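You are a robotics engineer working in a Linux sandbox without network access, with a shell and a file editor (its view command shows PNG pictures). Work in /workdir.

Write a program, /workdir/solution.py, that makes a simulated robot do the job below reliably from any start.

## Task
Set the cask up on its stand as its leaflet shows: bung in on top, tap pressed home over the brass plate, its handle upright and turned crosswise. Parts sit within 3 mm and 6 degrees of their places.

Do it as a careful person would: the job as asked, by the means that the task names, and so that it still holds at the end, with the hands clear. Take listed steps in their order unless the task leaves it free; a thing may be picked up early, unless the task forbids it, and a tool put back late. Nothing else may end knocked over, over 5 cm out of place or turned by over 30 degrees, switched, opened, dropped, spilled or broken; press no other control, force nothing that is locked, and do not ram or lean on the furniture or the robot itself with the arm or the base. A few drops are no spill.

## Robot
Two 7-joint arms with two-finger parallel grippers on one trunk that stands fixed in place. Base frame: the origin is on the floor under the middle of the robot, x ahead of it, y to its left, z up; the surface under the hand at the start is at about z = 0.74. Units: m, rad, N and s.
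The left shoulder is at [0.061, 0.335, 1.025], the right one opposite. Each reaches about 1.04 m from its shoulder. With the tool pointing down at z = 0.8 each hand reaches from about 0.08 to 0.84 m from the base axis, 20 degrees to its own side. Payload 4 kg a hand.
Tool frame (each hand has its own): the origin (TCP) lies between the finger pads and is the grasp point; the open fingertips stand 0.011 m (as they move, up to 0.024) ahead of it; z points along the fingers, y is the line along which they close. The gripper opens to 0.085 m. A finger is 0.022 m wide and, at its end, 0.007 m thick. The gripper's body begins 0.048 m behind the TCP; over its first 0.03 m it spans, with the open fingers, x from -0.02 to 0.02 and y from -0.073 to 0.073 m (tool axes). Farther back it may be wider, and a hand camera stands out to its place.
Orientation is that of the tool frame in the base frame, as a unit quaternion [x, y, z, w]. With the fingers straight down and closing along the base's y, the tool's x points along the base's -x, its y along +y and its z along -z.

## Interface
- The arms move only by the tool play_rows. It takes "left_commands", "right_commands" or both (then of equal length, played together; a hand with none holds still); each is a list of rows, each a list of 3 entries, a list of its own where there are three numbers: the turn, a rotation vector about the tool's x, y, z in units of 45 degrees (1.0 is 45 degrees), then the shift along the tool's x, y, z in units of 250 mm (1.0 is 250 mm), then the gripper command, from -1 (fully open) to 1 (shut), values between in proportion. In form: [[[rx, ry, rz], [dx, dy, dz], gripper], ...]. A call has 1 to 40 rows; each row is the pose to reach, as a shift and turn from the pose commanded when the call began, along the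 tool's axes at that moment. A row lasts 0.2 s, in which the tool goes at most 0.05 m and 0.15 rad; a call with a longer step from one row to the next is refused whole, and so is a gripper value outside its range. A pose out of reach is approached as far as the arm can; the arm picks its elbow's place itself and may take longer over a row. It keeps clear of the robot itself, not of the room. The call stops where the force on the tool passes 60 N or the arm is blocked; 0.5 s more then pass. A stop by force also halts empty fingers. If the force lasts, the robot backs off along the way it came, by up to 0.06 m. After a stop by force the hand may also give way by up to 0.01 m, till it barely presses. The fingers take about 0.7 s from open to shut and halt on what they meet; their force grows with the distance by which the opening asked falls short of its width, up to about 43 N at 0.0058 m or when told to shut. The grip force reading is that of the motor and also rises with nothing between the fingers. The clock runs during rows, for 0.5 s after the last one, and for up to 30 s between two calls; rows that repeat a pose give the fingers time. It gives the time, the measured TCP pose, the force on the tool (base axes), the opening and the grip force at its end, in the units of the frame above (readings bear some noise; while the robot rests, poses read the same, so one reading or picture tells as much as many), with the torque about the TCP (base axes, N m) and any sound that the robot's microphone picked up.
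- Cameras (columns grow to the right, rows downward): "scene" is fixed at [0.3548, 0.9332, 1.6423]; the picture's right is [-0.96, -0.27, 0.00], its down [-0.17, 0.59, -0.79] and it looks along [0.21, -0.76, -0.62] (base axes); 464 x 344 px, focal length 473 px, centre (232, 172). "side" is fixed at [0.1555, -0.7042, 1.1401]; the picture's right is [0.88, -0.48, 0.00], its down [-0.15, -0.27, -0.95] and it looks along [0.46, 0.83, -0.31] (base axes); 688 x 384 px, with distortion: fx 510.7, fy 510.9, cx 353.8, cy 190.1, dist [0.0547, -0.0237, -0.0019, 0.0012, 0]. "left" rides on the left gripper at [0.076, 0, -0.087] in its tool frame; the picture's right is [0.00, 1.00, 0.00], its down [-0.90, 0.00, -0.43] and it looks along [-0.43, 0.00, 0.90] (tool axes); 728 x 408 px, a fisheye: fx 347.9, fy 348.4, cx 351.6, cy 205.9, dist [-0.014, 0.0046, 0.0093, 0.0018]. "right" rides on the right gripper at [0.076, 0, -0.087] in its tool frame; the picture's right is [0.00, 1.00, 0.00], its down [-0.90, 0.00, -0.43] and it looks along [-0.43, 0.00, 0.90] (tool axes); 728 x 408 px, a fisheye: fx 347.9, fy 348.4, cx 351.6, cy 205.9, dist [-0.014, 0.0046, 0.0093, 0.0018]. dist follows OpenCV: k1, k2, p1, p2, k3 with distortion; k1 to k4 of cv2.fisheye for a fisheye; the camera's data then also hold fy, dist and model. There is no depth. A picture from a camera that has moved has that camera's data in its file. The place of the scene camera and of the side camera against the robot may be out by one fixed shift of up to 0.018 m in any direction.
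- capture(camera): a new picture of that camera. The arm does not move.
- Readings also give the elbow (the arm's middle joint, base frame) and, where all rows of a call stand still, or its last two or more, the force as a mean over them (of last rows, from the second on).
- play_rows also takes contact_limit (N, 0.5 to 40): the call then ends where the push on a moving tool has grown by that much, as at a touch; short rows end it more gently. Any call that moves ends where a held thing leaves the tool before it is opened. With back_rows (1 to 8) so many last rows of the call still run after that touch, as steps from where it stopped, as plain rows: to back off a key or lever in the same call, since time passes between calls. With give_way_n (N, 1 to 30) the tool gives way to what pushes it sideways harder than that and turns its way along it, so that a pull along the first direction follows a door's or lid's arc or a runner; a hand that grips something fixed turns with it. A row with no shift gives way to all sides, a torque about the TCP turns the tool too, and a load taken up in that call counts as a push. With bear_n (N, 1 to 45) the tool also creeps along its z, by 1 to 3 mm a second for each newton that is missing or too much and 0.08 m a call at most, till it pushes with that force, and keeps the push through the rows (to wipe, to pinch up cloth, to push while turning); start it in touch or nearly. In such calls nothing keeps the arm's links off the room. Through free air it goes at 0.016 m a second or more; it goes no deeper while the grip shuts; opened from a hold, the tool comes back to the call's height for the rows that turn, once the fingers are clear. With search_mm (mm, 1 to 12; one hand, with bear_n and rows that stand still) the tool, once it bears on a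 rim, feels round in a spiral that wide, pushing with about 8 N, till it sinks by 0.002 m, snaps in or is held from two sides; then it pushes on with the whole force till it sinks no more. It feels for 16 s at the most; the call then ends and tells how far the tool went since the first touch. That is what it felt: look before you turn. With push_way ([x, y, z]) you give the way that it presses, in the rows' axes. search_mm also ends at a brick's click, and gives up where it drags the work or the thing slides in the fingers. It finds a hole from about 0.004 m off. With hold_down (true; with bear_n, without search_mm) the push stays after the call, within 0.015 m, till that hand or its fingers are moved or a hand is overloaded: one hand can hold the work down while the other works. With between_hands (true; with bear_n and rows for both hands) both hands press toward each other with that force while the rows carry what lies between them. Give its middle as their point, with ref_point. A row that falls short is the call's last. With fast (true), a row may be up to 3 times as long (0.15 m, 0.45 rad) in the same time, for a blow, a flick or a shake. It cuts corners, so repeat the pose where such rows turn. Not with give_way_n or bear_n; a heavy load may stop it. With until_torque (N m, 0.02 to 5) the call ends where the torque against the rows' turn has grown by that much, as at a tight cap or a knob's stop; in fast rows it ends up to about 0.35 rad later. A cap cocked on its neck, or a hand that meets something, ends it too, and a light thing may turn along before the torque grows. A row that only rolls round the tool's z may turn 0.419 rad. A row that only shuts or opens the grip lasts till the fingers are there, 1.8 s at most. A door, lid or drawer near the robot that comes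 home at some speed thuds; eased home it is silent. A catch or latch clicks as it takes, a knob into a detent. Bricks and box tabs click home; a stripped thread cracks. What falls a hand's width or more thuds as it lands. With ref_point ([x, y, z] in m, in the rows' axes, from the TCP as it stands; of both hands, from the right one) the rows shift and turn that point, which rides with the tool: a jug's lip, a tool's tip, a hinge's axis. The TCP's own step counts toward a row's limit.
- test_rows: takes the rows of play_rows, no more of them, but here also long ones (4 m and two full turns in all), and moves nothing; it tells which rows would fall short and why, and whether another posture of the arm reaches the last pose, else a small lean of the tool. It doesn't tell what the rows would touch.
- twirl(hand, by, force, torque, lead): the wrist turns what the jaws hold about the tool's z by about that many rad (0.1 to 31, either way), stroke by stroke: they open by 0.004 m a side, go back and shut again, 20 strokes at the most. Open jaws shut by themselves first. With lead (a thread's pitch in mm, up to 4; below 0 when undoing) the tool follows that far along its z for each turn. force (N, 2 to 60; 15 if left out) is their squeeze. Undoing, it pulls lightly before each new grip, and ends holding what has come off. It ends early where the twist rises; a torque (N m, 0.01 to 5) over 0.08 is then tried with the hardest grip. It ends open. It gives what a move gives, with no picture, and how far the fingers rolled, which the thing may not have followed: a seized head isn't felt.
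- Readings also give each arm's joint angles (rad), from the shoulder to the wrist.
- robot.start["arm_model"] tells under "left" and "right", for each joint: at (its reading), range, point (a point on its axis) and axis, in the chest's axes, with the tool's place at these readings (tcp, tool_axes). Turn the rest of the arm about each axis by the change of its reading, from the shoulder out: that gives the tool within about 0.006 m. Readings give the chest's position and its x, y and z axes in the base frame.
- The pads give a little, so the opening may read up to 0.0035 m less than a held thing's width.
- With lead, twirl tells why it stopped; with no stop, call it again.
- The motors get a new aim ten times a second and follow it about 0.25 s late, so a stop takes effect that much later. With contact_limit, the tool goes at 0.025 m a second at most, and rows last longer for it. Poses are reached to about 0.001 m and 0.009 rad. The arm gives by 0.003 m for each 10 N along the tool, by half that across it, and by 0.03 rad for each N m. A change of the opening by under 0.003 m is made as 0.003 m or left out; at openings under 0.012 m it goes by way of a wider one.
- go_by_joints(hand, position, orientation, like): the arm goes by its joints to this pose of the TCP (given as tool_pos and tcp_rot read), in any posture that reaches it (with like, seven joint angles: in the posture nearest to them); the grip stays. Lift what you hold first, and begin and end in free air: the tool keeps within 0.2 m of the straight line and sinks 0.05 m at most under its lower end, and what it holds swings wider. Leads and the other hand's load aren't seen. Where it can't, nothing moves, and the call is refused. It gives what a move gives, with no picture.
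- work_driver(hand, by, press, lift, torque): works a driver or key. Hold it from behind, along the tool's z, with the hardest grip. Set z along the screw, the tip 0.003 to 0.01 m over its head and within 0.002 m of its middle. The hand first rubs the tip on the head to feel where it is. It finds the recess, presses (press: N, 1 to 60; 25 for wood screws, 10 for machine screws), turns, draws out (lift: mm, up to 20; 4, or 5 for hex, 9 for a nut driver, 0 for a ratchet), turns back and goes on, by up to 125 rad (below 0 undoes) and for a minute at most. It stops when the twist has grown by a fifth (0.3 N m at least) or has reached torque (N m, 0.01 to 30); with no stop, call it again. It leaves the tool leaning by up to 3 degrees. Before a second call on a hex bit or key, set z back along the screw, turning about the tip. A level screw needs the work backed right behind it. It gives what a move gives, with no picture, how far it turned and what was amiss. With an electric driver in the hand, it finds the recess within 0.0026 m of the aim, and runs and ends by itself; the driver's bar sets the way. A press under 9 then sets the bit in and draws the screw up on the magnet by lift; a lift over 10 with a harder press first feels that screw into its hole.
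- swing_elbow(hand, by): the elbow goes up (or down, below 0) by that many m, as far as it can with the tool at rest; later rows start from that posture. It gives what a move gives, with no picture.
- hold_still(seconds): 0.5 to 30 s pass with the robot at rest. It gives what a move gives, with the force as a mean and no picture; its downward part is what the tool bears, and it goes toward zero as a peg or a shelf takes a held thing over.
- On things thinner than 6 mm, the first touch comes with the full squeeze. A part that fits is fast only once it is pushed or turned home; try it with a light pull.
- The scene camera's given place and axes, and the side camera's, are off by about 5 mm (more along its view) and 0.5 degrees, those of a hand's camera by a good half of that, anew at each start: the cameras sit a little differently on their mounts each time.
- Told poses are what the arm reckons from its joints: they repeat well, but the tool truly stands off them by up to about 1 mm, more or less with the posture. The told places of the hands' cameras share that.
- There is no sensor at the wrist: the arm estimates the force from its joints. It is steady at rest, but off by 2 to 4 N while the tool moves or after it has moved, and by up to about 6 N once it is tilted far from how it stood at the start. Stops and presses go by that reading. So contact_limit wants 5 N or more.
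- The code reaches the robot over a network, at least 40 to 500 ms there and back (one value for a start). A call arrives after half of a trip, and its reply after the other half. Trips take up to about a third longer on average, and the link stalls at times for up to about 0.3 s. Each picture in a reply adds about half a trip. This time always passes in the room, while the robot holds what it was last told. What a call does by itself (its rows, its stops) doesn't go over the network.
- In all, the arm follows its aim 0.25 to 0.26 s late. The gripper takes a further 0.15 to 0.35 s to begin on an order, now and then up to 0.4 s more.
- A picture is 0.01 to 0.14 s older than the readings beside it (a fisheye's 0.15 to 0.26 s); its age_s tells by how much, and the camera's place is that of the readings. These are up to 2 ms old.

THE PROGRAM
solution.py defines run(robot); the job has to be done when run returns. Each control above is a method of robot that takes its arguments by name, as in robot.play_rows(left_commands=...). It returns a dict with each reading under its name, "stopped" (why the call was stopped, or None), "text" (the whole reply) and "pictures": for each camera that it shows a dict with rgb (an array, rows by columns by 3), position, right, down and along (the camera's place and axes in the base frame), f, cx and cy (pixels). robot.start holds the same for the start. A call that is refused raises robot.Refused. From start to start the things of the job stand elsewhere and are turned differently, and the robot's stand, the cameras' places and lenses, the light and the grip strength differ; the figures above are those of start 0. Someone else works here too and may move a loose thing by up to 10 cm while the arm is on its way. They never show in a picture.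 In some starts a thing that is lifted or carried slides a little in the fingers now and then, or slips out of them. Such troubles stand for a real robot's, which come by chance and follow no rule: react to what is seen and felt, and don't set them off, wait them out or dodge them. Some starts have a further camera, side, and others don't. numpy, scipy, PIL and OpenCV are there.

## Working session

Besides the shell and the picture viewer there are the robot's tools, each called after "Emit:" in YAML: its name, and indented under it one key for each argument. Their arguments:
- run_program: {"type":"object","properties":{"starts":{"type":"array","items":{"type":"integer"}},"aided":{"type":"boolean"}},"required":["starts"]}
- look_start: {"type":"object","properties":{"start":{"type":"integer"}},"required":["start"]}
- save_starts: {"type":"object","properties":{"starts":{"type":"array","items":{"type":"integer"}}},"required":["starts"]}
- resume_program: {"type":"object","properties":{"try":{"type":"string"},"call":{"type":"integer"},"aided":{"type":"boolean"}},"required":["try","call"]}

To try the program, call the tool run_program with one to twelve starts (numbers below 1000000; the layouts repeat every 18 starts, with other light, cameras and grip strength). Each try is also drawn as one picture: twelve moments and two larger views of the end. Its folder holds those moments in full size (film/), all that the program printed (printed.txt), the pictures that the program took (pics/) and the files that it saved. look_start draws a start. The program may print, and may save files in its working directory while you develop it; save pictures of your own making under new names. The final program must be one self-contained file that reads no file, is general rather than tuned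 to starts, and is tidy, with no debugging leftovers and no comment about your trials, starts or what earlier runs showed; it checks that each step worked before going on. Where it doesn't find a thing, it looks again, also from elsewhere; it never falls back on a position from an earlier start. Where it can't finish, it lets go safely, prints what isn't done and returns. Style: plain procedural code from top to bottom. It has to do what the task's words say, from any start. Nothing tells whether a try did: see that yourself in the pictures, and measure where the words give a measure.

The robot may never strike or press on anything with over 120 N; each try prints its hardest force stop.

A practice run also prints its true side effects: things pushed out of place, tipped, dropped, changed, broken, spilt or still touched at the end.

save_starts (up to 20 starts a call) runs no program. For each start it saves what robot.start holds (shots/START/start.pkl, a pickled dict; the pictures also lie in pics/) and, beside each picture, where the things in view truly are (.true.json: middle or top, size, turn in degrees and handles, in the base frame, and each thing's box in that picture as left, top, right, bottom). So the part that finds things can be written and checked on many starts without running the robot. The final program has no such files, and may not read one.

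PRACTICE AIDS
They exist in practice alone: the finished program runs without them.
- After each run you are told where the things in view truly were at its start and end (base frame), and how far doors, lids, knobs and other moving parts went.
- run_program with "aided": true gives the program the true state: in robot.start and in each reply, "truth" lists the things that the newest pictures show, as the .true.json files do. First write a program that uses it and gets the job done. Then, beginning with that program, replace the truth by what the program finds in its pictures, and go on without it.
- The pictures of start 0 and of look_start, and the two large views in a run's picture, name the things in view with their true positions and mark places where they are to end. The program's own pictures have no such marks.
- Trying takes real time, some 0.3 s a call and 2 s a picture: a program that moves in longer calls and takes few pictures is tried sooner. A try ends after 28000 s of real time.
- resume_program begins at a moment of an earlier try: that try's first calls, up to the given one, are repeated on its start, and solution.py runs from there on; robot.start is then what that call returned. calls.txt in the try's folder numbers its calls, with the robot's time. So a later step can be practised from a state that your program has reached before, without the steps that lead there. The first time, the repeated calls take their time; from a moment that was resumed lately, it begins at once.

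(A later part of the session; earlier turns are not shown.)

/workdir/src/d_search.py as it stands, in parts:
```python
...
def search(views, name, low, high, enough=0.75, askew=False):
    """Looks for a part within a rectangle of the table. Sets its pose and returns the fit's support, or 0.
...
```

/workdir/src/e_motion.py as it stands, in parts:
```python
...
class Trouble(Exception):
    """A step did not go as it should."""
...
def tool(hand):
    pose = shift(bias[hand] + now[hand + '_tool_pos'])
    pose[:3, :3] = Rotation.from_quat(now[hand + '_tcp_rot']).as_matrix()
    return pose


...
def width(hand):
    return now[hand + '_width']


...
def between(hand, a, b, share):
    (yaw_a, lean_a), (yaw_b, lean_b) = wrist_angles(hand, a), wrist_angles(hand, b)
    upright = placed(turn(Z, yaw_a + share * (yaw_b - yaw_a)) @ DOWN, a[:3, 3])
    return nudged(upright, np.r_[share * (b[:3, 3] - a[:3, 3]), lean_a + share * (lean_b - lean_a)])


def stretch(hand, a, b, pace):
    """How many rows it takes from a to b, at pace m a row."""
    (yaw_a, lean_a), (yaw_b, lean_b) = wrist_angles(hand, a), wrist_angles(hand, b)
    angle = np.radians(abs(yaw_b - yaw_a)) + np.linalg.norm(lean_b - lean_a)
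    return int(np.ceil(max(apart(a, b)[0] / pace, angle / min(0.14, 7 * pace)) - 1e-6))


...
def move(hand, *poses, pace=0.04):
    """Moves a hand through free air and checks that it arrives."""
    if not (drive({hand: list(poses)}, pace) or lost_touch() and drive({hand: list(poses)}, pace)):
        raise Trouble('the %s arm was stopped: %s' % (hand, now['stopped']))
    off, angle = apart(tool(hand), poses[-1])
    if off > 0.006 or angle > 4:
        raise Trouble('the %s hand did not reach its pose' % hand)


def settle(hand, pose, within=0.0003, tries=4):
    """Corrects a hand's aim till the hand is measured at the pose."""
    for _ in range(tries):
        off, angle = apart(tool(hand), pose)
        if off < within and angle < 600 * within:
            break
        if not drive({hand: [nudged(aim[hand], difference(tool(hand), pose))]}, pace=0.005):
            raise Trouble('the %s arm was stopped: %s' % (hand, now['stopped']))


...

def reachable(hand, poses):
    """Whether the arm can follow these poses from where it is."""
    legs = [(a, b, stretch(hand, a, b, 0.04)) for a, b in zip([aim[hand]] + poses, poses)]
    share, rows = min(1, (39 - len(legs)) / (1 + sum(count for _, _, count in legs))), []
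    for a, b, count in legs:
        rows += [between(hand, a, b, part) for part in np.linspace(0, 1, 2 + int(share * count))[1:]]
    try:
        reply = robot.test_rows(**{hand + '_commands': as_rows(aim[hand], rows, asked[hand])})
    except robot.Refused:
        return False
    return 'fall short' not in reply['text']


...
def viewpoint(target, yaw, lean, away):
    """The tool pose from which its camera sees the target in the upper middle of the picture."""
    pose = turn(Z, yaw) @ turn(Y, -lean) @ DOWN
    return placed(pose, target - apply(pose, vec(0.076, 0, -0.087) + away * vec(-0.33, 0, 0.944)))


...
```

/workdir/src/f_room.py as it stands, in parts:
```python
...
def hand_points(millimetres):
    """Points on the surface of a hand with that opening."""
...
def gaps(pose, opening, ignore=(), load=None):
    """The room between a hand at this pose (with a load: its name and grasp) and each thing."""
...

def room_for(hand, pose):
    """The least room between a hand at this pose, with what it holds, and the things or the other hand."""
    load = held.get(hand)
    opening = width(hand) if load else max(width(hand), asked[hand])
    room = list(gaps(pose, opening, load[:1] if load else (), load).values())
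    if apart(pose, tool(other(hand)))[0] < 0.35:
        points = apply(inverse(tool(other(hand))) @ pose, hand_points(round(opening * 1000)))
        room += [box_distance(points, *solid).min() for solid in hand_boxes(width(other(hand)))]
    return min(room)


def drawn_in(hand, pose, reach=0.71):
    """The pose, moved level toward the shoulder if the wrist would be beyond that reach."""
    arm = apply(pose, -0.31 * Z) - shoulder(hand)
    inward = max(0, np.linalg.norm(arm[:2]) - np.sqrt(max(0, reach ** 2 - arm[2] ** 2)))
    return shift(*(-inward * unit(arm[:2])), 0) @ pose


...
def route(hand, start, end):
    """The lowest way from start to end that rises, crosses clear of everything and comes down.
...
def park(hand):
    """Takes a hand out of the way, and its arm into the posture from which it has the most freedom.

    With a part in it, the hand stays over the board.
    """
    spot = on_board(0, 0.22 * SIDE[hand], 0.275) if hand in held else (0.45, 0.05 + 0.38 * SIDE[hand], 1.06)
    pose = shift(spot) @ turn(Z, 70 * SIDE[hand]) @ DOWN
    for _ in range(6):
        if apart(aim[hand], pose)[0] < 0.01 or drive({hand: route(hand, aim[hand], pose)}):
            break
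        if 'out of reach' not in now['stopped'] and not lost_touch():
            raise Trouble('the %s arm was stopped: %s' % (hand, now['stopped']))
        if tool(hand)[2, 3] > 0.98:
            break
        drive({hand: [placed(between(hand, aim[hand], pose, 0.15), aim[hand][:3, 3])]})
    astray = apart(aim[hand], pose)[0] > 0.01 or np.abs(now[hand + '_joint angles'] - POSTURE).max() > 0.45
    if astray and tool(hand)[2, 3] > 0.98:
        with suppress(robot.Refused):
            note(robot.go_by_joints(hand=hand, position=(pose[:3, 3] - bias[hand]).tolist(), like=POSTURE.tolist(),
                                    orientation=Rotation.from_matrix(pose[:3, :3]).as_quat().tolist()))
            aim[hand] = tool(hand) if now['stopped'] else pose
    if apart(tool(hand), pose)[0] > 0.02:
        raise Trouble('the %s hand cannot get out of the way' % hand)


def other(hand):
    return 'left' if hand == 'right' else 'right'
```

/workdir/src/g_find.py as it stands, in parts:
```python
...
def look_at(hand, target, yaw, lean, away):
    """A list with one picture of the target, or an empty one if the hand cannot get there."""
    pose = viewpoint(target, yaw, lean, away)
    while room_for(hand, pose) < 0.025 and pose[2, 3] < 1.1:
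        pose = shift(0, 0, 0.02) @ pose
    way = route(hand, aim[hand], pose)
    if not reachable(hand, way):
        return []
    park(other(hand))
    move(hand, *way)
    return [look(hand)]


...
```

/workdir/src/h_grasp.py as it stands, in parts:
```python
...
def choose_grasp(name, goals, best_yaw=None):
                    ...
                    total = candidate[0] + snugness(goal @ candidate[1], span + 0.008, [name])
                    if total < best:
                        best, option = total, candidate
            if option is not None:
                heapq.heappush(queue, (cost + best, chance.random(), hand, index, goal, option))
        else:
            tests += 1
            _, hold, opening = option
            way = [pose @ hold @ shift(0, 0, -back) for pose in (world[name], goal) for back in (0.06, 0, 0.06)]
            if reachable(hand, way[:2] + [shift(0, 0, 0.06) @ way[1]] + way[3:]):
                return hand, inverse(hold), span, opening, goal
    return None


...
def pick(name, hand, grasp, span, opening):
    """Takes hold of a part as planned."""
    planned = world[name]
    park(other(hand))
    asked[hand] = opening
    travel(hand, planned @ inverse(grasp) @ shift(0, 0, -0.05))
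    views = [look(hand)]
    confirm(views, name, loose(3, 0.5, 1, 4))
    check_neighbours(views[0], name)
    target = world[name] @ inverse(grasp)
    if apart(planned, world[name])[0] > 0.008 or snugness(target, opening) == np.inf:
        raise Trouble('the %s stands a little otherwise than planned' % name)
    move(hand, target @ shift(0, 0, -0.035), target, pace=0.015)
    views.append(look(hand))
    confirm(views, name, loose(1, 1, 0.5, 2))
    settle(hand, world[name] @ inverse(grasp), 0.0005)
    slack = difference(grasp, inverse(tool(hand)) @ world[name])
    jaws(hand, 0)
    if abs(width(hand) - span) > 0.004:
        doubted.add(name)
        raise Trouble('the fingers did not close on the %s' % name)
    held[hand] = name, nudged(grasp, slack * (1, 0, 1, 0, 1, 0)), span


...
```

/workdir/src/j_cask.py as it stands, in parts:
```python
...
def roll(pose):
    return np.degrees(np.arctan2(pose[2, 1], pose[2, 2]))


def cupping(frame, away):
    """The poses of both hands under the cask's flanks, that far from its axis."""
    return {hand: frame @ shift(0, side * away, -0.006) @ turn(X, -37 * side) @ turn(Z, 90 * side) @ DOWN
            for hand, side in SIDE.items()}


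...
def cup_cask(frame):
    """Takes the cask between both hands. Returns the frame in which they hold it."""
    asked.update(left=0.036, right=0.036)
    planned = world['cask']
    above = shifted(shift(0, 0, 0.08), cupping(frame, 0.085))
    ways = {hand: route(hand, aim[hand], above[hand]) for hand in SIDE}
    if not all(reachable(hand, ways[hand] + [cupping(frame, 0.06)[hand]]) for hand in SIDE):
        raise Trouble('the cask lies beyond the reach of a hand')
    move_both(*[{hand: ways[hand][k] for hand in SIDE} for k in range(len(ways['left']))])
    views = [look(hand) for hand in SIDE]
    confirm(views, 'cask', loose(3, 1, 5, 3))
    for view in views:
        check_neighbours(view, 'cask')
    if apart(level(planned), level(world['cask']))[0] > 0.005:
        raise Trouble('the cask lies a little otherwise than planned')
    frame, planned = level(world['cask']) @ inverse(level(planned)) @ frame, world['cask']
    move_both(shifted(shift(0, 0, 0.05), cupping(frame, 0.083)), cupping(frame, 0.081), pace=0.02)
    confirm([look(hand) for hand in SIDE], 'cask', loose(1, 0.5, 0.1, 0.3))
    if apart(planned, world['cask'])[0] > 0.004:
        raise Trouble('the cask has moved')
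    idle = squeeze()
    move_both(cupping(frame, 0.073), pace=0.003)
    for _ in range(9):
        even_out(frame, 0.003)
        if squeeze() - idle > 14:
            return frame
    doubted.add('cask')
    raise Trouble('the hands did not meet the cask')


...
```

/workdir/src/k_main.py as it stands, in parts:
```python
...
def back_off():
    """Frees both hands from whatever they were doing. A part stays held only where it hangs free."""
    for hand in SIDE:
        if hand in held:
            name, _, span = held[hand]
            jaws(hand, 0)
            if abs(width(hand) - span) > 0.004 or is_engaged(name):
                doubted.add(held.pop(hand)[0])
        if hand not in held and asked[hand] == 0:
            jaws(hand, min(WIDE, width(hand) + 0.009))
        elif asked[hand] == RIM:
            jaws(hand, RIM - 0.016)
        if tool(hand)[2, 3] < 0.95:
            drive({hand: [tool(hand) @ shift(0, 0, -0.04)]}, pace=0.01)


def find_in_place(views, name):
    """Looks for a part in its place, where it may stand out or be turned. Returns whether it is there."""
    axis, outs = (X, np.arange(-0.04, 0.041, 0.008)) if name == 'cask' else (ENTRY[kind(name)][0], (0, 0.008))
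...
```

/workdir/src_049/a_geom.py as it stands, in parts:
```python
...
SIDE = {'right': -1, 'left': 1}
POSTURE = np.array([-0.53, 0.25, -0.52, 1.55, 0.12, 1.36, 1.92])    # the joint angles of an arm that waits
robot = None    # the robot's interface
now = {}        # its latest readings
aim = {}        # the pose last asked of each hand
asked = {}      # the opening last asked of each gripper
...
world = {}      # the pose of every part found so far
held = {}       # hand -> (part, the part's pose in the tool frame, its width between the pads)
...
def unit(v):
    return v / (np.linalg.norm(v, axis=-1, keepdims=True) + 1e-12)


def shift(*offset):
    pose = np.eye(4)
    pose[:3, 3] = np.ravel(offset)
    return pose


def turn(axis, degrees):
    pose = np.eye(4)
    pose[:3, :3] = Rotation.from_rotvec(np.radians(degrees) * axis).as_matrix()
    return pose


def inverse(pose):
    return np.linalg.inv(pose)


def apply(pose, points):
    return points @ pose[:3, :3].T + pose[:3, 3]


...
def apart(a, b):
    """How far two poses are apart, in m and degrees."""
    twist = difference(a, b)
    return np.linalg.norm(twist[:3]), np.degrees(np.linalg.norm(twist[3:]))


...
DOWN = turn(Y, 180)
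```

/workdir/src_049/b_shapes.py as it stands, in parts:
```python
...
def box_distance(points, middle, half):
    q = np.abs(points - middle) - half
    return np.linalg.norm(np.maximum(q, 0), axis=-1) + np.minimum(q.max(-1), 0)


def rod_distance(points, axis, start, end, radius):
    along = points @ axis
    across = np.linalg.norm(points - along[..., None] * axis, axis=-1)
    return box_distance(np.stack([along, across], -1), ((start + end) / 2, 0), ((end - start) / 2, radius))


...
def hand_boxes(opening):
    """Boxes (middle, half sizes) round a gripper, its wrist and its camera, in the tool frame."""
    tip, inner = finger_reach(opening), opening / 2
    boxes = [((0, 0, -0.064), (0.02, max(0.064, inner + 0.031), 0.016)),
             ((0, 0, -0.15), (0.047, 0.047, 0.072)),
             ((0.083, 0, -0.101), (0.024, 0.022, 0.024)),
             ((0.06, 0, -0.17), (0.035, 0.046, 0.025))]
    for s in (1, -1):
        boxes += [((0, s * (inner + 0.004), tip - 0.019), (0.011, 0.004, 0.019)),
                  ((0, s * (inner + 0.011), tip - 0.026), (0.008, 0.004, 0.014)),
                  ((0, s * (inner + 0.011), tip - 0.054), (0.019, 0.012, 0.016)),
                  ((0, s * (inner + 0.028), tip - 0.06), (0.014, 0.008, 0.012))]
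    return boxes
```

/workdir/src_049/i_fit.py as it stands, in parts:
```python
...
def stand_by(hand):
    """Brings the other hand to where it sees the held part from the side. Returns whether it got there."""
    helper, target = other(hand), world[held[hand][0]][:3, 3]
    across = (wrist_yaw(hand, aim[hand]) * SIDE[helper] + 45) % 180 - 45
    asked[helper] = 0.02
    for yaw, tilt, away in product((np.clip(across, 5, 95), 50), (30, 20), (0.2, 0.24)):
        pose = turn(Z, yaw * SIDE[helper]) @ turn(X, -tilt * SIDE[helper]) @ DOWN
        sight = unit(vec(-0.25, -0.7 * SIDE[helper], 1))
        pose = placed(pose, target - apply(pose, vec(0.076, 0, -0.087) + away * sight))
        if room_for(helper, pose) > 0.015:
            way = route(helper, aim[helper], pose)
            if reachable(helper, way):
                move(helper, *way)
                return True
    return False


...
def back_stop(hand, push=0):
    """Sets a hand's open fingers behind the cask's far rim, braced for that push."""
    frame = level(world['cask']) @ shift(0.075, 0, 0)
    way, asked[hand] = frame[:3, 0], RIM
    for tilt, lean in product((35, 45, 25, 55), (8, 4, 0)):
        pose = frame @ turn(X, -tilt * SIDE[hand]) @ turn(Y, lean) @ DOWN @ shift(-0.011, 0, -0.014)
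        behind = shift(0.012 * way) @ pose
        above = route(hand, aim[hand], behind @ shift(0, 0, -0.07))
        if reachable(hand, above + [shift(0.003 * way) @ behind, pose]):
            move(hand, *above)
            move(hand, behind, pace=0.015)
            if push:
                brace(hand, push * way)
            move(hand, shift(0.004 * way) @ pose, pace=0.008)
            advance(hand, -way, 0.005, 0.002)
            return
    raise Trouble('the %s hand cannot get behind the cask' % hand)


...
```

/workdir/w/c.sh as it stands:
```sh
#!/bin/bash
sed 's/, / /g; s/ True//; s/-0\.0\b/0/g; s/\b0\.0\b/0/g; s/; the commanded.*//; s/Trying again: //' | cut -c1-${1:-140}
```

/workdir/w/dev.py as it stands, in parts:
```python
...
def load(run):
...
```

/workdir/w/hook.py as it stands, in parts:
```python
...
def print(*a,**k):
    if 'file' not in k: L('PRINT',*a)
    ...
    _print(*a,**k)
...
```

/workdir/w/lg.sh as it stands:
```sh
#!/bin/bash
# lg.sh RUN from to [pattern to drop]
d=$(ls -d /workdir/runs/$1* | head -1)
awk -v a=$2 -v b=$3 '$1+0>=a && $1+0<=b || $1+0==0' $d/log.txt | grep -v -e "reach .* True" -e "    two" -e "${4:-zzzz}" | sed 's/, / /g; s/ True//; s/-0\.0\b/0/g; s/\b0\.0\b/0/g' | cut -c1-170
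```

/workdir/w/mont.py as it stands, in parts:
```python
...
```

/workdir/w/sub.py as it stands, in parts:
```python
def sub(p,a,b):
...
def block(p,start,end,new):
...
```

```bash
cd /workdir; grep -n "SEATED handle" runs/051_start28/log.txt | head -2 | cut -c1-40; t=$(grep "SEATED handle" runs/051_start28/log.txt | head -1 | cut -d' ' -f1); w/lg.sh 051_start28 $t 820 | w/c.sh 190 | head -70
```

```text
166:535 SEATED handle B [558, 151] y-90 
267:809 SEATED handle B [558, 151] y-90 
535   refit plinth v[54 55] 0.97 d [0.1 0.3 0.1] [0 0 0.1] err [0.3 -0.7 0.5] tilt 0
535   refit cask v[54 55] 0.93 d [-0.2 0.3 0] [-0.1 -0.1 -0.1] err [0.2 -0.5 0.4] tilt 90
535   refit tap v[54 55] 0.77 d [-0.3 0.6 0.1] [0.8 0 0.2] err [0.3 -0.9 0] tilt 90
535   refit handle v[54 55] 0.86 d [0.1 0.2 -0.5] [-0.3 0.2 -0.2] err [0.2 -0.5 -0.5] tilt 2
535 SEATED handle B [558 151] y-90 | cask[29 0 848] y-90 t90 tap[-49 1 848] y-90 t90 hand[-58 1 852] y-90 t2
535 MISFIT handle 0.3 mm 0.4 deg [0.1 0.3 0]
539 plan bung 2s left open 48 hold [0 0 27.2] pick yaw 60 [0 0] goal yaw 15 [-1.5 0]
539     !! 356 ['stopped in row 22 (right hand): the force on the tool passed its limit at 75 N (the readings are from after the stop) (hand on the other arm); the com']
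546 PRINT Setback: the left arm was stopped: stopped in row 22 (right hand): the force on the tool passed its limit at 75 N (the readings are from after the stop) (hand o
546    at r [445.7 -334.9 1033.0] q[-0.4 0.3 -0.6 1.7 0.3 1.3 1.6] l [437.4 -191.2 984.1] q[0.6 0.9 -0.8 1.0 0.6 1.3 0.9]
552 plan bung 2s left open 48 hold [0 0 27.2] pick yaw 105 [0 0] goal yaw 15 [-1.5 0]
552     !! 361 ['stopped in row 22 (right hand): the force on the tool passed its limit at 78 N (the readings are from after the stop) (hand on the other arm); the com']
559 PRINT Setback: the left arm was stopped: stopped in row 22 (right hand): the force on the tool passed its limit at 78 N (the readings are from after the stop) (hand o
559    at r [449.5 -336.0 1035.8] q[-0.4 0.3 -0.6 1.6 0.3 1.3 1.6] l [435.8 -189.6 987.0] q[0.6 0.8 -0.7 0.9 0.5 1.4 0.1]
565 plan bung 2s left open 48 hold [0 0 27.2] pick yaw 60 [0 0] goal yaw 15 [-1.5 0]
565     !! 366 ['stopped in row 22 (right hand): the force on the tool passed its limit at 75 N (the readings are from after the stop) (hand on the other arm); the com']
572 PRINT Setback: the left arm was stopped: stopped in row 22 (right hand): the force on the tool passed its limit at 75 N (the readings are from after the stop) (hand o
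572    at r [444.8 -333.4 1031.0] q[-0.4 0.3 -0.6 1.6 0.3 1.3 1.6] l [439.3 -189.9 987.6] q[0.6 0.9 -0.8 0.9 0.6 1.4 0.9]
578 plan bung 1s left open 48 hold [0 0 27.2] pick yaw 135 [0 0] goal yaw -0 [-1.5 0]
586   refit bung v[56] 1.00 d [0 -0.4 -0.1] [0 0 0] err [0 -1.1 -0.2] tilt 0
589   refit bung v[56 57] 0.99 d [-0.1 0 0.1] [0 0.1 0] err [-0.2 -1.1 -0.2] tilt 0
603 PRINT Setback: the left hand did not reach its pose
603    at r [450.1 -331.6 1060.0] q[-0.5 0.3 -0.6 1.6 0.1 1.4 1.8] l [645.4 189.8 1046.7] q[-0.1 0.9 -1.1 0.7 0.8 1.8 2.6]
610 PRINT Setback: the left hand did not reach its pose
610    at r [450.2 -331.5 1059.9] q[-0.5 0.3 -0.6 1.6 0.1 1.4 1.8] l [497.6 294.3 832.9] q[-0.5 0.8 -1.0 1.8 0.9 1.0 1.8]
616 PRINT Setback: the left hand did not reach its pose
616    at r [450.1 -331.6 1060.0] q[-0.5 0.3 -0.6 1.6 0.1 1.4 1.8] l [486.5 293.5 831.9] q[-0.5 0.8 -1.0 1.8 0.9 1.0 1.7]
621 PRINT Setback: the left hand did not reach its pose
621    at r [450.2 -331.6 1060.0] q[-0.5 0.3 -0.6 1.6 0.1 1.4 1.8] l [486.4 293.4 832.5] q[-0.5 0.8 -1.0 1.9 0.9 1.0 1.7]
625     !! 403 ['stopped in row 3 (left hand): the held thing left the tool
626 PRINT Setback: the left arm was stopped: stopped in row 3 (left hand): the held thing left the tool
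626    at r [450.2 -331.6 1060.0] q[-0.5 0.3 -0.6 1.6 0.1 1.4 1.8] l [486.2 293.4 832.4] q[-0.5 0.8 -1.0 1.8 0.9 1.0 1.8]
634   joints left [-1.0 0.4 -1.1 1.5 0.4 1.4 1.8]
653   refit bung v[58 59 60] False 0.07 d [0 0 0] [0 0 0] err [18.7 -10.7 38.4] tilt 74
653   search bung: 0.89 (3 views 3s)
653   reach left left hand would fall short: row 4 5 6 7 8 9 10 11 12 13 14 15 16 17 (row 4: joint 4 at its end (1 is at the shoulder); short by 0.009 m and 0.035 rad; an
653   reach left left hand would fall short: row 4 5 6 7 8 9 10 11 12 13 14 (row 4: joint 4 at its end (1 is at the shoulder); short by 0.005 m and 0.017 rad; another pos
653   reach left left hand would fall short: row 5 6 7 8 9 10 11 12 13 14 15 16 17 26 27 28 29 30 31 32 33 34 (row 5: joint 4 at its end (1 is at the shoulder); short by 
653   reach left left hand would fall short: row 6 7 8 9 10 11 12 13 14 15 16 17 18 (row 6: joint 4 at its end (1 is at the shoulder); short by 0.017 m and 0.087 rad; ano
653 plan bung 4s none
653   reach left left hand would fall short: row 16 17 18 19 20 21 22 23 24 25 26 27 28 29 30 31 32 33 34 (row 16: joint 4 at its end (1 is at the shoulder); short by 0
653   reach left left hand would fall short: row 18 19 20 21 22 23 24 25 (row 18: joint 4 at its end (1 is at the shoulder); short by 0.003 m and 0.052 rad; another postu
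653   reach left left hand would fall short: row 5 6 7 8 9 10 11 12 13 14 15 16 26 27 28 29 30 31 32 33 (row 5: joint 4 at its end (1 is at the shoulder); short by 0.011 
653   reach left left hand would fall short: row 5 6 7 8 9 10 11 12 13 14 15 16 17 18 19 20 21 (row 5: joint 4 at its end (1 is at the shoulder); short by 0.011 m and 0
653   reach left left hand would fall short: row 6 7 8 9 10 11 12 13 14 (row 6: joint 4 at its end (1 is at the shoulder); short by 0.017 m and 0.07 rad; another posture 
653   reach left left hand would fall short: row 6 7 8 9 10 11 12 13 14 15 (row 6: joint 4 at its end (1 is at the shoulder); short by 0.017 m and 0.07 rad; another postu
653   reach left left hand would fall short: row 5 6 7 8 9 10 11 12 13 14 15 27 28 29 30 31 32 33 (row 5: joint 4 at its end (1 is at the shoulder); short by 0.011 m and 
653   reach left left hand would fall short: row 6 7 8 9 10 11 12 13 14 15 16 17 18 (row 6: joint 4 at its end (1 is at the shoulder); short by 0.014 m and 0.07 rad; anot
653 plan bung 4s left open 48 hold [10.5 0 16.8] pick yaw 153 [-14.4 -29.2] goal yaw 60 [39.0 -22.5]
668   refit bung v[61] 0.86 d [-0.9 -0.3 0.2] [0.4 0.7 -0.6] err [-0.5 -0.9 0.1] tilt 74
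671   refit bung v[61 62] 0.84 d [-0.3 0.1 0.6] [0.1 0.2 -0.3] err [-0.9 -0.8 0.7] tilt 74
685   grip v[63] 0.58 0s w 32.0 d [-0.2 0.4 4.2] [0 5.9 0] err [1.2 0.9 -1.3] tilt 2
690   advance left gone 5.0 of 12.0 lag [-0.4 -0.1 -2.8] F [-2.4 -4.1 5.5] moved [0.1 0.2 -5.0]
696   refit bung v[64] 0.91 d [0.4 1.0 0.2] [0.2 -0.2 0] err [0.9 0.4 0.1] tilt 0
700   joints left [0.7 0.5 1.4 1.6 -0.5 1.5 2.7]
706 plan bung 0s left open 48 hold [0 0 27.2] pick yaw 75 [0.2 -0.2] goal yaw 15 [-1.5 0]
710   refit bung v[65] 0.95 d [-0.9 -1.6 0] [0 0 0] err [-0.1 -1.1 0] tilt 0
714   refit bung v[65 66] 0.92 d [0.1 0 -0.3] [0 -0.1 0] err [0 -1.1 -0.2] tilt 0
725   refit cask v[67] 0.99 d [-0.3 -0.5 -0.4] [-0.4 0.1 0.1] err [-0.1 -0.9 0] tilt 90
725   grip v[67] 0.82 0s w 31.5 d [-0.2 0.3 0] [0 0 0] err [0 -1.0 -0.7] tilt 2
734   refit cask v[67 68] 0.98 d [0.1 0.1 0.4] [0 -0.1 0] err [0 -0.9 0.5] tilt 90
736   refit cask v[69] 0.93 d [0.6 -0.2 -0.4] [0 0 0] err [0.5 -1.1 0] tilt 90
736   grip v[68 69] 0.78 1s w 31.5 d [0.4 0.2 -1.2] [0 0.8 0] err [-0.7 -1.5 1.1] tilt 2
748   advance left gone 17.6 of 20.0 lag [-0.1 0.1 -2.1] F [-1.6 -0.7 2.9] moved [0 -0.7 -17.6]
762   refit plinth v[70 71] 0.99 d [0.2 -0.1 0] [0 0 0] err [0.5 -0.9 0.5] tilt 0
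762   refit cask v[70 71] 0.99 d [0.2 0.1 0.1] [0 0.1 0] err [0.1 -0.7 0.6] tilt 90
762   refit bung v[70 71] 0.77 d [0.3 -0.4 -1.6] [0.1 0 0] err [0.5 -0.5 -1.1] tilt 2
762 SEATED bung B [558 151] y-90 | cask[29 0 848] y-90 t90 tap[-49 0 848] y-90 t90 hand[-58 1 852] y-90 t3 bung[29 1 902] y-158 t2
791 BUNG pressed max F 46.0
794   reach right right hand would fall short: row 15 (row 15: joint 4 6 at its end (1 is at the shoulder); short by 0.008 m and 0 rad; no clear posture reaches the last 
```

View /workdir/runs/051_start28/film.png

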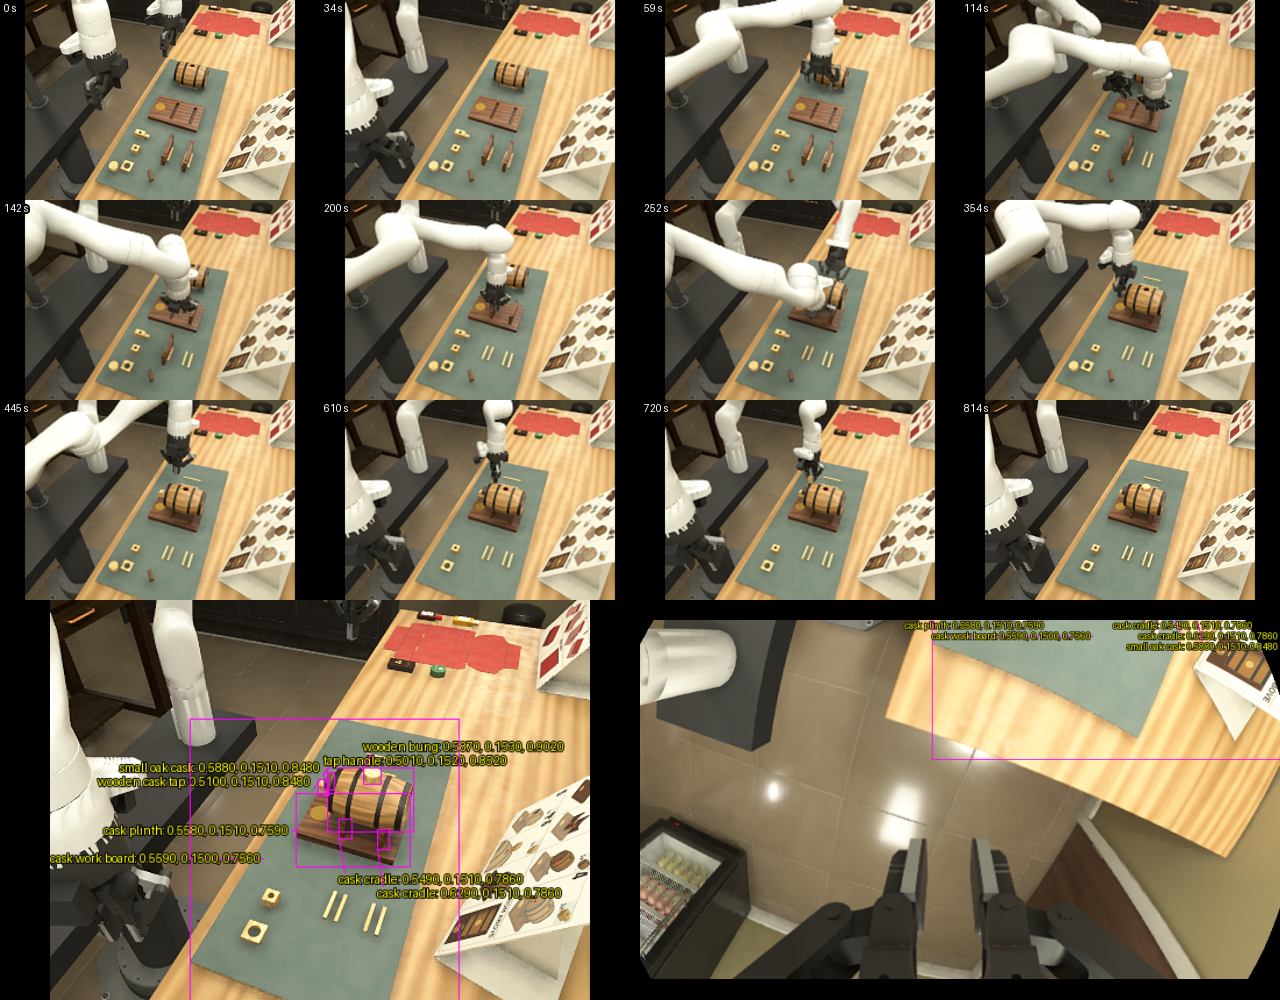

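```bash
cd /workdir && grep -A1 -e "Setback" -e "plan bung" runs/051_start46/log.txt | grep -v -e "^--" -e "reach .*True" -e refit | w/c.sh 150 | head -30; for d in runs/049_* runs/050_* runs/051_*; do echo "$(basename $d) $(grep SEATED $d/log.txt | tail -1 | sed 's/, / /g; s/.*SEATED [a-z]* //') | $(grep 'MISFIT cask' $d/log.txt | tail -1 | cut -d' ' -f4- | sed 's/, / /g')"; done | cut -c1-190
```

```text
687 plan bung 2s left open 48 hold [0 0 27.2] pick yaw 60 [0 0] goal yaw 14 [-2.8 0]
695 PRINT Setback: the left arm was stopped: stopped in row 22 (right hand): the force on the tool passed its limit at 74 N (the readings are from aft
695    at r [447.8 -335.1 1035.5] q[-0.4 0.3 -0.6 1.6 0.3 1.3 1.6] l [437.3 -190.4 986.3] q[0.6 0.9 -0.8 1.0 0.6 1.4 0.9]
701 plan bung 2s left open 48 hold [0 0 27.2] pick yaw 105 [0 0] goal yaw 14 [-2.8 0]
709 PRINT Setback: the left arm was stopped: stopped in row 22 (right hand): the force on the tool passed its limit at 79 N (the readings are from aft
709    at r [447.8 -337.5 1036.0] q[-0.4 0.3 -0.6 1.6 0.3 1.3 1.6] l [437.1 -192.5 987.1] q[0.6 0.8 -0.7 0.9 0.5 1.4 0.1]
718 plan bung 2s left open 48 hold [0 0 27.2] pick yaw 15 [0 0] goal yaw 14 [-2.8 0]
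752 PRINT Setback: the right hand did not reach its pose
752    at r [603.5 27.5 952.7] q[-0.1 0.9 -0.9 1.2 0.2 0.9 2.5] l [586.1 156.5 958.4] q[-0.1 0.8 -0.8 1.2 0.5 1.3 2.2]
779 plan bung 1s left open 48 hold [0 0 27.2] pick yaw 135 [-0.1 0.2] goal yaw 15 [-3.3 0.2]
813 PRINT Setback: the right hand did not reach its pose
813    at r [603.0 27.9 952.1] q[-0.1 0.9 -0.9 1.2 0.2 0.9 2.5] l [585.8 156.9 958.2] q[-0.1 0.8 -0.8 1.2 0.5 1.3 2.2]
843 plan bung 1s left open 48 hold [0 0 27.2] pick yaw 90 [0.4 -0.2] goal yaw 15 [-3.4 0.2]
871 PRINT Setback: the right hand did not reach its pose
871    at r [603.6 29.2 952.5] q[-0.1 0.9 -0.9 1.2 0.2 0.9 2.5] l [586.3 157.6 958.7] q[-0.1 0.8 -0.9 1.2 0.5 1.3 2.2]
902 plan bung 1s left open 48 hold [0 0 27.2] pick yaw 135 [0 0.3] goal yaw 15 [-3.5 0.2]
932 PRINT Setback: the right hand did not reach its pose
932    at r [603.3 29.8 951.8] q[-0.1 0.9 -0.9 1.2 0.2 0.9 2.5] l [585.9 158.4 961.1] q[-0.2 0.8 -0.9 1.2 0.6 1.3 2.2]
950 PRINT Setback: the left arm was stopped: stopped in row 3 (left hand): the held thing left the tool
950    at r [448.8 -328.0 1058.4] q[-0.5 0.3 -0.6 1.6 0.1 1.4 1.8] l [500.7 9.2 803.2] q[0.5 0.8 -0.2 1.5 0.1 0.9 -0.7]
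980 plan bung 10s right open 48 hold [-5.1 -5.1 26.0] pick yaw -15 [-4.4 -17.3] goal yaw 0 [-3.7 -19.8]
1117 PRINT Setback: the cask does not sit right
1117    at r [510.5 148.5 984.2] q[1.4 1.1 1.6 1.0 -1.2 1.6 -0.2] l [451.6 429.8 1059.9] q[-0.9 0.4 -0.9 1.5 0.3 1.4 1.9]
049_start19 B [459 1] y-90 | cask[30 0 848] y-90 t90 tap[-48 0 848] y-90 t90 hand[-57 0 852] y-90 t1 bung[29 1 902] y-16 t2 | 0.2 mm 1.5 deg [-0.2 -0.0 0.1]
049_start20 B [459 51] y-90 | cask[31 0 848] y-90 t90 tap[-48 0 848] y-90 t90 hand[-56 -1 852] y-91 t2 bung[31 -1 902] y-156 t0 | 1.0 mm 0.8 deg [1.0 -0.3 -0.0]
049_start21 B [509 51] y-90 | cask[30 0 848] y-90 t90 tap[-48 1 848] y-90 t90 hand[-57 1 852] y90 t2 bung[30 0 902] y-55 t1 | 1.0 mm 0.6 deg [0.9 -0.1 0.3]
049_start25 B [508 51] y-90 | cask[30 0 848] y-90 t90 tap[-48 0 848] y-90 t90 hand[-57 0 852] y-90 t2 bung[30 2 901] y83 t2 | 0.7 mm 2.0 deg [0.4 -0.6 0.0]
049_start26 B [458 101] y-90 | cask[30 0 848] y-90 t90 tap[-48 0 848] y-90 t90 hand[-57 0 852] y-90 t1 bung[31 0 902] y168 t1 | 0.3 mm 0.3 deg [0.3 0.1 0.0]
049_start4 B [559 1] y-90 | cask[30 0 848] y-91 t90 tap[-48 1 848] y-91 t90 hand[-57 1 852] y-91 t1 bung[30 1 902] y-59 t1 | 0.3 mm 1.4 deg [0.3 -0.1 0.1]
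050_start23 B [459 51] y-90 | cask[29 -1 848] y-90 t90 tap[-49 -1 848] y-90 t90 hand[-57 -1 852] y90 t1 bung[29 0 902] y32 t1 | 0.9 mm 0.9 deg [-0.6 -0.6 0.1]
050_start24 B [559 1] y-90 | cask[30 0 848] y-90 t90 tap[-48 1 848] y-90 t90 hand[-57 1 852] y-90 t1 bung[30 0 902] y-29 t0 | 0.6 mm 0.2 deg [0.5 0.3 0.0]
050_start27 B [459 -50] y-90 | cask[29 1 848] y-89 t90 tap[-49 0 848] y-89 t90 hand[-57 0 852] y-91 t2 bung[30 0 902] y-7 t1 | 0.1 mm 1.5 deg [-0.0 0.0 -0.1]
050_start28 B [559 151] y-90 | cask[29 0 848] y-91 t90 tap[-49 1 848] y-91 t90 | 0.9 mm 1.5 deg [-0.9 -0.1 0.1]
050_start30 B [458 100] y-90 | cask[29 0 848] y-90 t90 tap[-49 0 848] y-90 t90 hand[-58 1 852] y-90 t0 bung[30 1 902] y-92 t1 | 1.3 mm 0.7 deg [-1.2 -0.3 0.4]
050_start33 B [507 51] y-90 | cask[31 0 848] y-90 t90 tap[-47 0 848] y-90 t90 hand[-56 1 852] y91 t1 bung[31 0 902] y162 t0 | 0.6 mm 0.3 deg [0.4 0.4 0.3]
050_start34 B [509 1] y-90 | cask[30 1 848] y-90 t90 tap[-48 1 848] y-90 t90 hand[-57 1 852] y-90 t0 bung[29 2 902] y-40 t1 | 0.8 mm 1.1 deg [0.3 0.7 0.2]
051_start28 B [558 151] y-90 | cask[30 0 848] y-90 t90 tap[-48 0 848] y-90 t90 hand[-57 1 852] y-90 t2 bung[29 2 902] y-157 t2 | 0.7 mm 1.8 deg [-0.7 -0.2 0.1]
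051_start36 B [559 1] y-90 | cask[29 -1 848] y-90 t90 tap[-49 0 848] y-90 t90 hand[-58 0 852] y-91 t0 bung[29 1 901] y92 t2 | 0.7 mm 1.3 deg [-0.6 -0.4 -0.1]
051_start37 B [458 1] y-90 | cask[29 0 848] y-90 t90 tap[-49 0 848] y-90 t90 hand[-58 0 852] y-90 t0 bung[29 1 901] y-16 t1 | 0.5 mm 1.4 deg [-0.5 0.3 -0.1]
051_start38 B [459 50] y-90 | cask[31 1 848] y-90 t90 tap[-47 1 848] y-90 t90 hand[-56 1 852] y-90 t2 bung[31 1 902] y-171 t0 | 1.4 mm 0.2 deg [1.4 0.3 -0.0]
051_start39 B [510 51] y-90 | cask[31 0 848] y-90 t90 tap[-48 0 848] y-90 t90 hand[-56 0 852] y-90 t1 bung[31 2 901] y-105 t1 | 1.1 mm 1.6 deg [1.1 -0.2 -0.1]
051_start40 B [559 1] y-90 | cask[29 0 848] y-90 t90 tap[-49 1 848] y-90 t90 hand[-58 1 852] y-90 t3 bung[30 2 902] y-108 t2 | 0.3 mm 1.2 deg [-0.1 -0.1 -0.3]
051_start41 B [458 51] y-90 | cask[31 0 848] y-90 t90 tap[-47 0 848] y-90 t90 hand[-56 0 852] y89 t0 bung[31 -1 902] y32 t0 | 1.4 mm 1.1 deg [1.4 -0.2 0.2]
051_start42 B [558 2] y-90 | cask[31 0 848] y-90 t90 tap[-48 0 848] y-90 t90 hand[-57 0 852] y-90 t0 bung[30 0 902] y-29 t0 | 1.1 mm 0.3 deg [1.1 0.1 -0.3]
051_start43 B [509 51] y-90 | cask[30 0 848] y-90 t90 tap[-48 1 848] y-90 t90 hand[-58 1 852] y-90 t1 bung[30 1 902] y84 t1 | 0.4 mm 0.8 deg [0.0 0.2 0.4]
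051_start44 B [459 101] y-90 | cask[30 0 848] y-90 t90 tap[-48 1 848] y-90 t90 hand[-58 1 852] y-91 t0 bung[30 0 902] y168 t0 | 0.4 mm 0.7 deg [-0.2 0.1 -0.3]
051_start45 B [459 -50] y-90 | cask[29 1 848] y-90 t90 tap[-49 1 848] y-90 t90 hand[-59 1 852] y-91 t2 bung[29 2 901] y-8 t1 | 0.9 mm 1.2 deg [-0.8 0.0 -0.1]
051_start46 B [557 152] y-90 | cask[31 0 848] y-89 t90 tap[-47 -1 848] y-89 t90 hand[-56 -1 852] y-88 t2 bung[31 0 902] y52 t1 | 1.3 mm 0.6 deg [1.3 -0.4 -0.0]
```

```bash
cd /workdir && cat > w/t32.py <<'E'
exec(open('/workdir/w/dev.py').read())
import re,os
for d in sorted(glob.glob('/workdir/runs/049_*')+glob.glob('/workdir/runs/05[01]_*')):
    W=[pickle.load(open(f,'rb')) for f in sorted(glob.glob(d+'/v[0-9]*.pkl'))]
    for w in W: del w['pic']
    L=open(d+'/log.txt').read().split('\n'); out=[]; last=None
    for i,l in enumerate(L):
        m=re.search(r'refit cask v\[([\d, ]+)\]',l)
        if m: last=[int(x) for x in m.group(1).split(',')]
        if 'MISFIT cask' in l and 'refit plinth' in L[i-1] and 'refit cask' in L[i-2] and len(last)==2 and last[-1]+1<len(W):
            if W[last[0]]['view']['hand']!=W[last[1]]['view']['hand']:
                out.append('carry %.1f>%.1f'%(roll(W[last[0]]['world']['cask']),roll(W[last[-1]+1]['world']['cask'])))
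        if 'SEATED tap' in l and len(last)==3 and last[-1]+1<len(W): out.append('insp %.1f'%roll(W[last[-1]+1]['world']['cask']))
    fin=[l for l in L if 'SEATED bung' in l]
    T={t['name'].split()[-1]:t['centre'] for t in W[-1]['truth']}
    print(os.path.basename(d)[4:],' '.join(out),'| end %.1f'%roll(W[-1]['world']['cask']),'bung dy',round(1000*(T['bung'][1]-T['cask'][1])) if 'bung' in T and 'cask' in T else '')
E
python3 w/t32.py
```

```text
start19 carry 0.0>0.1 carry 0.1>-0.6 insp -1.4 | end -1.1 bung dy 1
start20 carry 0.0>-0.2 carry -0.2>2.0 carry 0.0>0.7 carry 0.7>2.9 carry -0.0>-1.0 carry -1.0>0.6 insp -0.0 | end 0.2 bung dy -1
start21 carry 0.0>-0.4 carry -0.4>1.4 insp 0.1 | end 0.4 bung dy 0
start25 carry -0.0>0.1 carry 0.1>-1.4 insp -2.0 | end -1.9 bung dy 2
start26 carry -0.0>-0.4 carry -0.4>1.0 insp 0.4 insp 1.4 carry -0.0>0.0 carry 0.0>0.0 | end 0.0 bung dy 0
start4 carry -0.0>-0.1 carry -0.1>-0.1 insp -0.5 | end -0.4 bung dy 1
start23 carry 0.0>-0.0 carry -0.0>-1.6 insp -3.0 carry -0.0>-0.4 carry -0.4>-1.5 | end -1.8 bung dy 1
start24 carry -0.0>-0.5 carry -0.5>-2.7 carry -0.0>-0.0 carry -0.0>0.6 insp -0.2 | end 0.3 bung dy 0
start27 carry 0.0>0.0 carry 0.0>-0.2 insp 1.0 | end 1.3 bung dy -1
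start28 carry 0.0>-1.1 carry -1.1>-0.3 insp -1.3 | end -1.3 bung dy -325
start30 carry -0.0>0.5 carry 0.5>-0.8 insp -1.4 | end -0.9 bung dy 1
start33 carry 0.0>0.2 carry 0.2>0.4 insp 0.0 | end 0.0 bung dy 0
start34 carry 0.0>-0.4 carry -0.4>-0.1 insp -0.5 | end -0.2 bung dy 1
start28 carry -0.0>-0.5 carry -0.5>-0.6 insp -1.3 | end -1.8 bung dy 2
start36 carry -0.0>0.1 carry 0.1>-0.1 insp -0.9 | end -0.9 bung dy 2
start37 carry -0.0>-0.8 carry -0.8>-0.0 insp -0.4 | end -0.2 bung dy 1
start38 carry -0.0>0.2 carry 0.2>-1.5 insp -1.9 carry 0.0>-0.0 carry -0.0>0.2 | end 0.3 bung dy 0
start39 carry -0.0>1.1 carry 1.1>0.5 insp -0.7 insp -1.5 | end -1.5 bung dy 2
start40 carry 0.0>-0.5 carry -0.5>2.3 carry 0.0>0.1 carry 0.1>-0.6 insp -1.5 | end -1.7 bung dy 2
start41 carry 0.0>0.6 carry 0.6>1.8 carry 0.0>-0.1 carry -0.1>0.9 insp 0.1 | end 0.3 bung dy -1
start42 carry 0.0>0.0 carry 0.0>-0.6 insp -0.5 | end -0.4 bung dy 0
start43 carry 0.0>0.1 carry 0.1>-0.8 insp -2.0 carry -0.0>-0.6 carry -0.6>-1.7 carry 0.0>-0.1 carry -0.1>-1.5 insp -2.1 carry -0.0>0.0 carry 0.0>0.0 | end 0.0 bung dy 1
start44 carry -0.0>0.0 carry 0.0>2.0 carry 0.0>0.1 carry 0.1>1.0 insp 0.3 | end 0.4 bung dy 0
start45 carry -0.0>-0.2 carry -0.2>-1.0 insp -1.1 | end -0.9 bung dy 1
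start46 carry -0.0>0.0 carry 0.0>-0.8 insp -2.5 insp -3.6 carry -0.0>-0.0 carry -0.0>0.0 | end 0.0 bung dy 0
```

```bash
cd /workdir && cat > w/t33.py <<'E'
import pickle,glob,os,numpy as np
for d in sorted(glob.glob('/workdir/runs/051_*'))[1:9]:
    out=[];prev=None;B0=None
    for f in sorted(glob.glob(d+'/v[0-9]*.pkl')):
        w=pickle.load(open(f,'rb'))
        T=[t for t in w['truth'] or [] if t['name']=='cask plinth']
        if not T: continue
        c=np.round(np.array(T[0]['centre'][:2])*1000).astype(int)
        if B0 is None: B0=c
        if prev is not None and (c!=prev).any():
            W=w['world']; st=[n for n in('first cradle','second cradle','cask','tap','handle','bung') if n in W and np.linalg.norm(W[n][:2,3]-W['plinth'][:2,3])<0.09 and W[n][2,3]>0.78]
            out.append('%d:%s@%s%s'%(w['clock'],(c-B0).tolist(),st[-1][:6] if st else '-','(held)' if w['held'] else ''))
        prev=c
    print(os.path.basename(d),' '.join(out).replace(', ',','))
E
python3 w/t33.py
```

```text
051_start36 371:[0,1]@tap 452:[-1,1]@tap 592:[0,1]@bung
051_start37 471:[-1,1]@tap
051_start38 
051_start39 145:[1,0]@first  374:[1,1]@tap 461:[0,1]@tap 853:[1,1]@bung
051_start40 272:[0,1]@cask
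051_start41 164:[-1,0]@first  552:[-1,1]@tap
051_start42 222:[0,1]@second 468:[-1,2]@tap
051_start43 227:[0,1]@second 427:[-1,1]@tap 462:[0,1]@tap
```

```bash
cd /workdir && cp -r src src_051 && cat > /tmp/e.py <<'E'
exec(open('/workdir/w/sub.py').read())
sub('src/b_shapes.py','((0, 0, -0.15), (0.047, 0.047, 0.072)),','((0, 0, -0.215), (0.047, 0.047, 0.137)),')
block('src/f_room.py','def room_for(hand, pose):','def drawn_in(','''def arm_room(hand, pose):
    """The least room between a hand at this pose and the other arm."""
    facing = tool(other(hand))
    wrist = apply(facing, -0.31 * Z)
    forearm = now[other(hand) + '_elbow'] - wrist
    points = apply(pose, hand_points(round(1000 * width(hand))))
    local = apply(inverse(facing), points)
    return min(rod_distance(points - wrist, unit(forearm), 0, np.linalg.norm(forearm), 0.06).min(),
               *[box_distance(local, *solid).min() for solid in hand_boxes(width(other(hand)))])


def keeps_clear(hand, poses, margin):
    """Whether a hand on its way through these poses stays that far from the other arm, or as far as it is now."""
    margin = min(margin, arm_room(hand, aim[hand]) - 0.002)
    return all(arm_room(hand, between(hand, a, b, share)) > margin for a, b in zip([aim[hand], *poses], poses)
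               for share in np.linspace(0, 1, 2 + stretch(hand, a, b, 0.03))[1:])


def room_for(hand, pose):
    """The least room between a hand at this pose, with what it holds, and the things or the other arm."""
    load = held.get(hand)
    opening = width(hand) if load else max(width(hand), asked[hand])
    return min(arm_room(hand, pose), *gaps(pose, opening, load[:1] if load else (), load).values())


''')
sub('src/e_motion.py','''    """Moves a hand through free air and checks that it arrives."""
''','''    """Moves a hand through free air and checks that it arrives."""
    if not keeps_clear(hand, poses, 0.005):
        raise Trouble("the other arm is in the %s hand's way" % hand)
''')
sub('src/e_motion.py','''def reachable(hand, poses):
    """Whether the arm can follow these poses from where it is."""
''','''def reachable(hand, poses, margin=0.03):
    """Whether the arm can follow these poses from where it is, with that margin to the other arm."""
    if not keeps_clear(hand, poses, margin):
        return False
''')
sub('src/g_find.py','''    pose = viewpoint(target, yaw, lean, away)
''','''    pose = viewpoint(target, yaw, lean, away)
    park(other(hand))
''')
sub('src/g_find.py','''    park(other(hand))
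    move(hand, *way)
''','''    move(hand, *way)
''')
sub('src/h_grasp.py','''            way = [pose @ hold @ shift(0, 0, -back) for pose in (world[name], goal) for back in (0.06, 0, 0.06)]
            if reachable(hand, way[:2] + [shift(0, 0, 0.06) @ way[1]] + way[3:]):
''','''            taking, leaving, back = world[name] @ hold, goal @ hold, shift(0, 0, -0.06)
            way = [taking, shift(0, 0, 0.06) @ taking, leaving @ back, leaving, leaving @ back]
            if reachable(hand, route(hand, aim[hand], taking @ back) + way, 0.04):
''')
sub('src/i_fit.py','''            if reachable(helper, way):
''','''            if reachable(helper, way, 0.012):
''')
sub('src/i_fit.py','''above + [shift(0.003 * way) @ behind, pose]):''','''above + [shift(0.003 * way) @ behind, pose], 0.008):''')
sub('src/j_cask.py','''    if not all(reachable(hand, ways[hand] + [cupping(frame, 0.06)[hand]]) for hand in SIDE):''','''    if not all(reachable(hand, ways[hand] + [cupping(frame, 0.06)[hand]], -np.inf) for hand in SIDE):''')
# resync
sub('src/k_main.py','''            drive({hand: [tool(hand) @ shift(0, 0, -0.04)]}, pace=0.01)
''','''            drive({hand: [tool(hand) @ shift(0, 0, -0.04)]}, pace=0.01)
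        off, angle = apart(aim[hand], tool(hand))
        if off > 0.003 or angle > 1.2:    # in free air a hand stands where the robot last sent it
            aim[hand] = tool(hand)
''')
sub('src/f_room.py','''    astray = apart(aim[hand], pose)[0] > 0.01 or np.abs(now[hand + '_joint angles'] - POSTURE).max() > 0.45
''','''    off, angle = apart(tool(hand), pose)
    astray = off > 0.003 or angle > 1.2 or np.abs(now[hand + '_joint angles'] - POSTURE).max() > 0.45
''')
open('/workdir/w/hook.py','a').write('''
_drive2=drive
def drive(ways,pace=0.04,rest=0):
    if len(ways)==1 and pace>=0.01:
        (h,poses),=ways.items()
        r=min(arm_room(h,between(h,a,b,s)) for a,b in zip([aim[h],*poses],poses) for s in np.linspace(0,1,2+stretch(h,a,b,0.03)))
        if r<0.035: L('    ARM %s %.0f mm in %s'%(h,r*1000,'<'.join(f.name for f in traceback.extract_stack()[-2:-6:-1] if f.name not in('g','move'))))
    return _drive2(ways,pace,rest)
_kc=keeps_clear
def keeps_clear(hand,poses,margin):
    o=_kc(hand,poses,margin)
    if not o: robot.last='NOT CLEAR of other arm %.3f'%margin
    return o
''')
E
python3 /tmp/e.py && w/mk.sh w/hook.py && cat > w/t34.py <<'E'
exec(open('/workdir/w/dev.py').read())
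now.update(right_tool_pos=[0.45,-0.33,1.06],right_tcp_rot=Rotation.from_matrix((turn(Z,-70)@DOWN)[:3,:3]).as_quat(),right_elbow=[0.18,-0.42,1.42],right_width=0.048,left_width=0.048)
for yaw in (15,60,90,105,135,180):
    print(yaw,[round(1000*arm_room('left',shift(0.436,-0.174,z)@turn(Z,yaw)@DOWN)) for z in (1.06,1.0,0.95,0.9,0.85,0.79)])
t=time.time()
for _ in range(100): arm_room('left',shift(0.436,-0.174,1)@DOWN)
print((time.time()-t)*10,'ms',len(hand_points(48)))
E
python3 w/t34.py
```

```text
15 [-3, -1, -1, -1, -1, -1]
60 [-25, -10, -10, -10, 2, 2]
90 [-25, -8, -8, 2, 2, 2]
105 [-25, -11, -8, -1, -1, -1]
135 [-19, -7, -7, -6, -5, -5]
180 [-3, 2, 2, 2, 2, 2]
2.183070182800293 ms 2142
```

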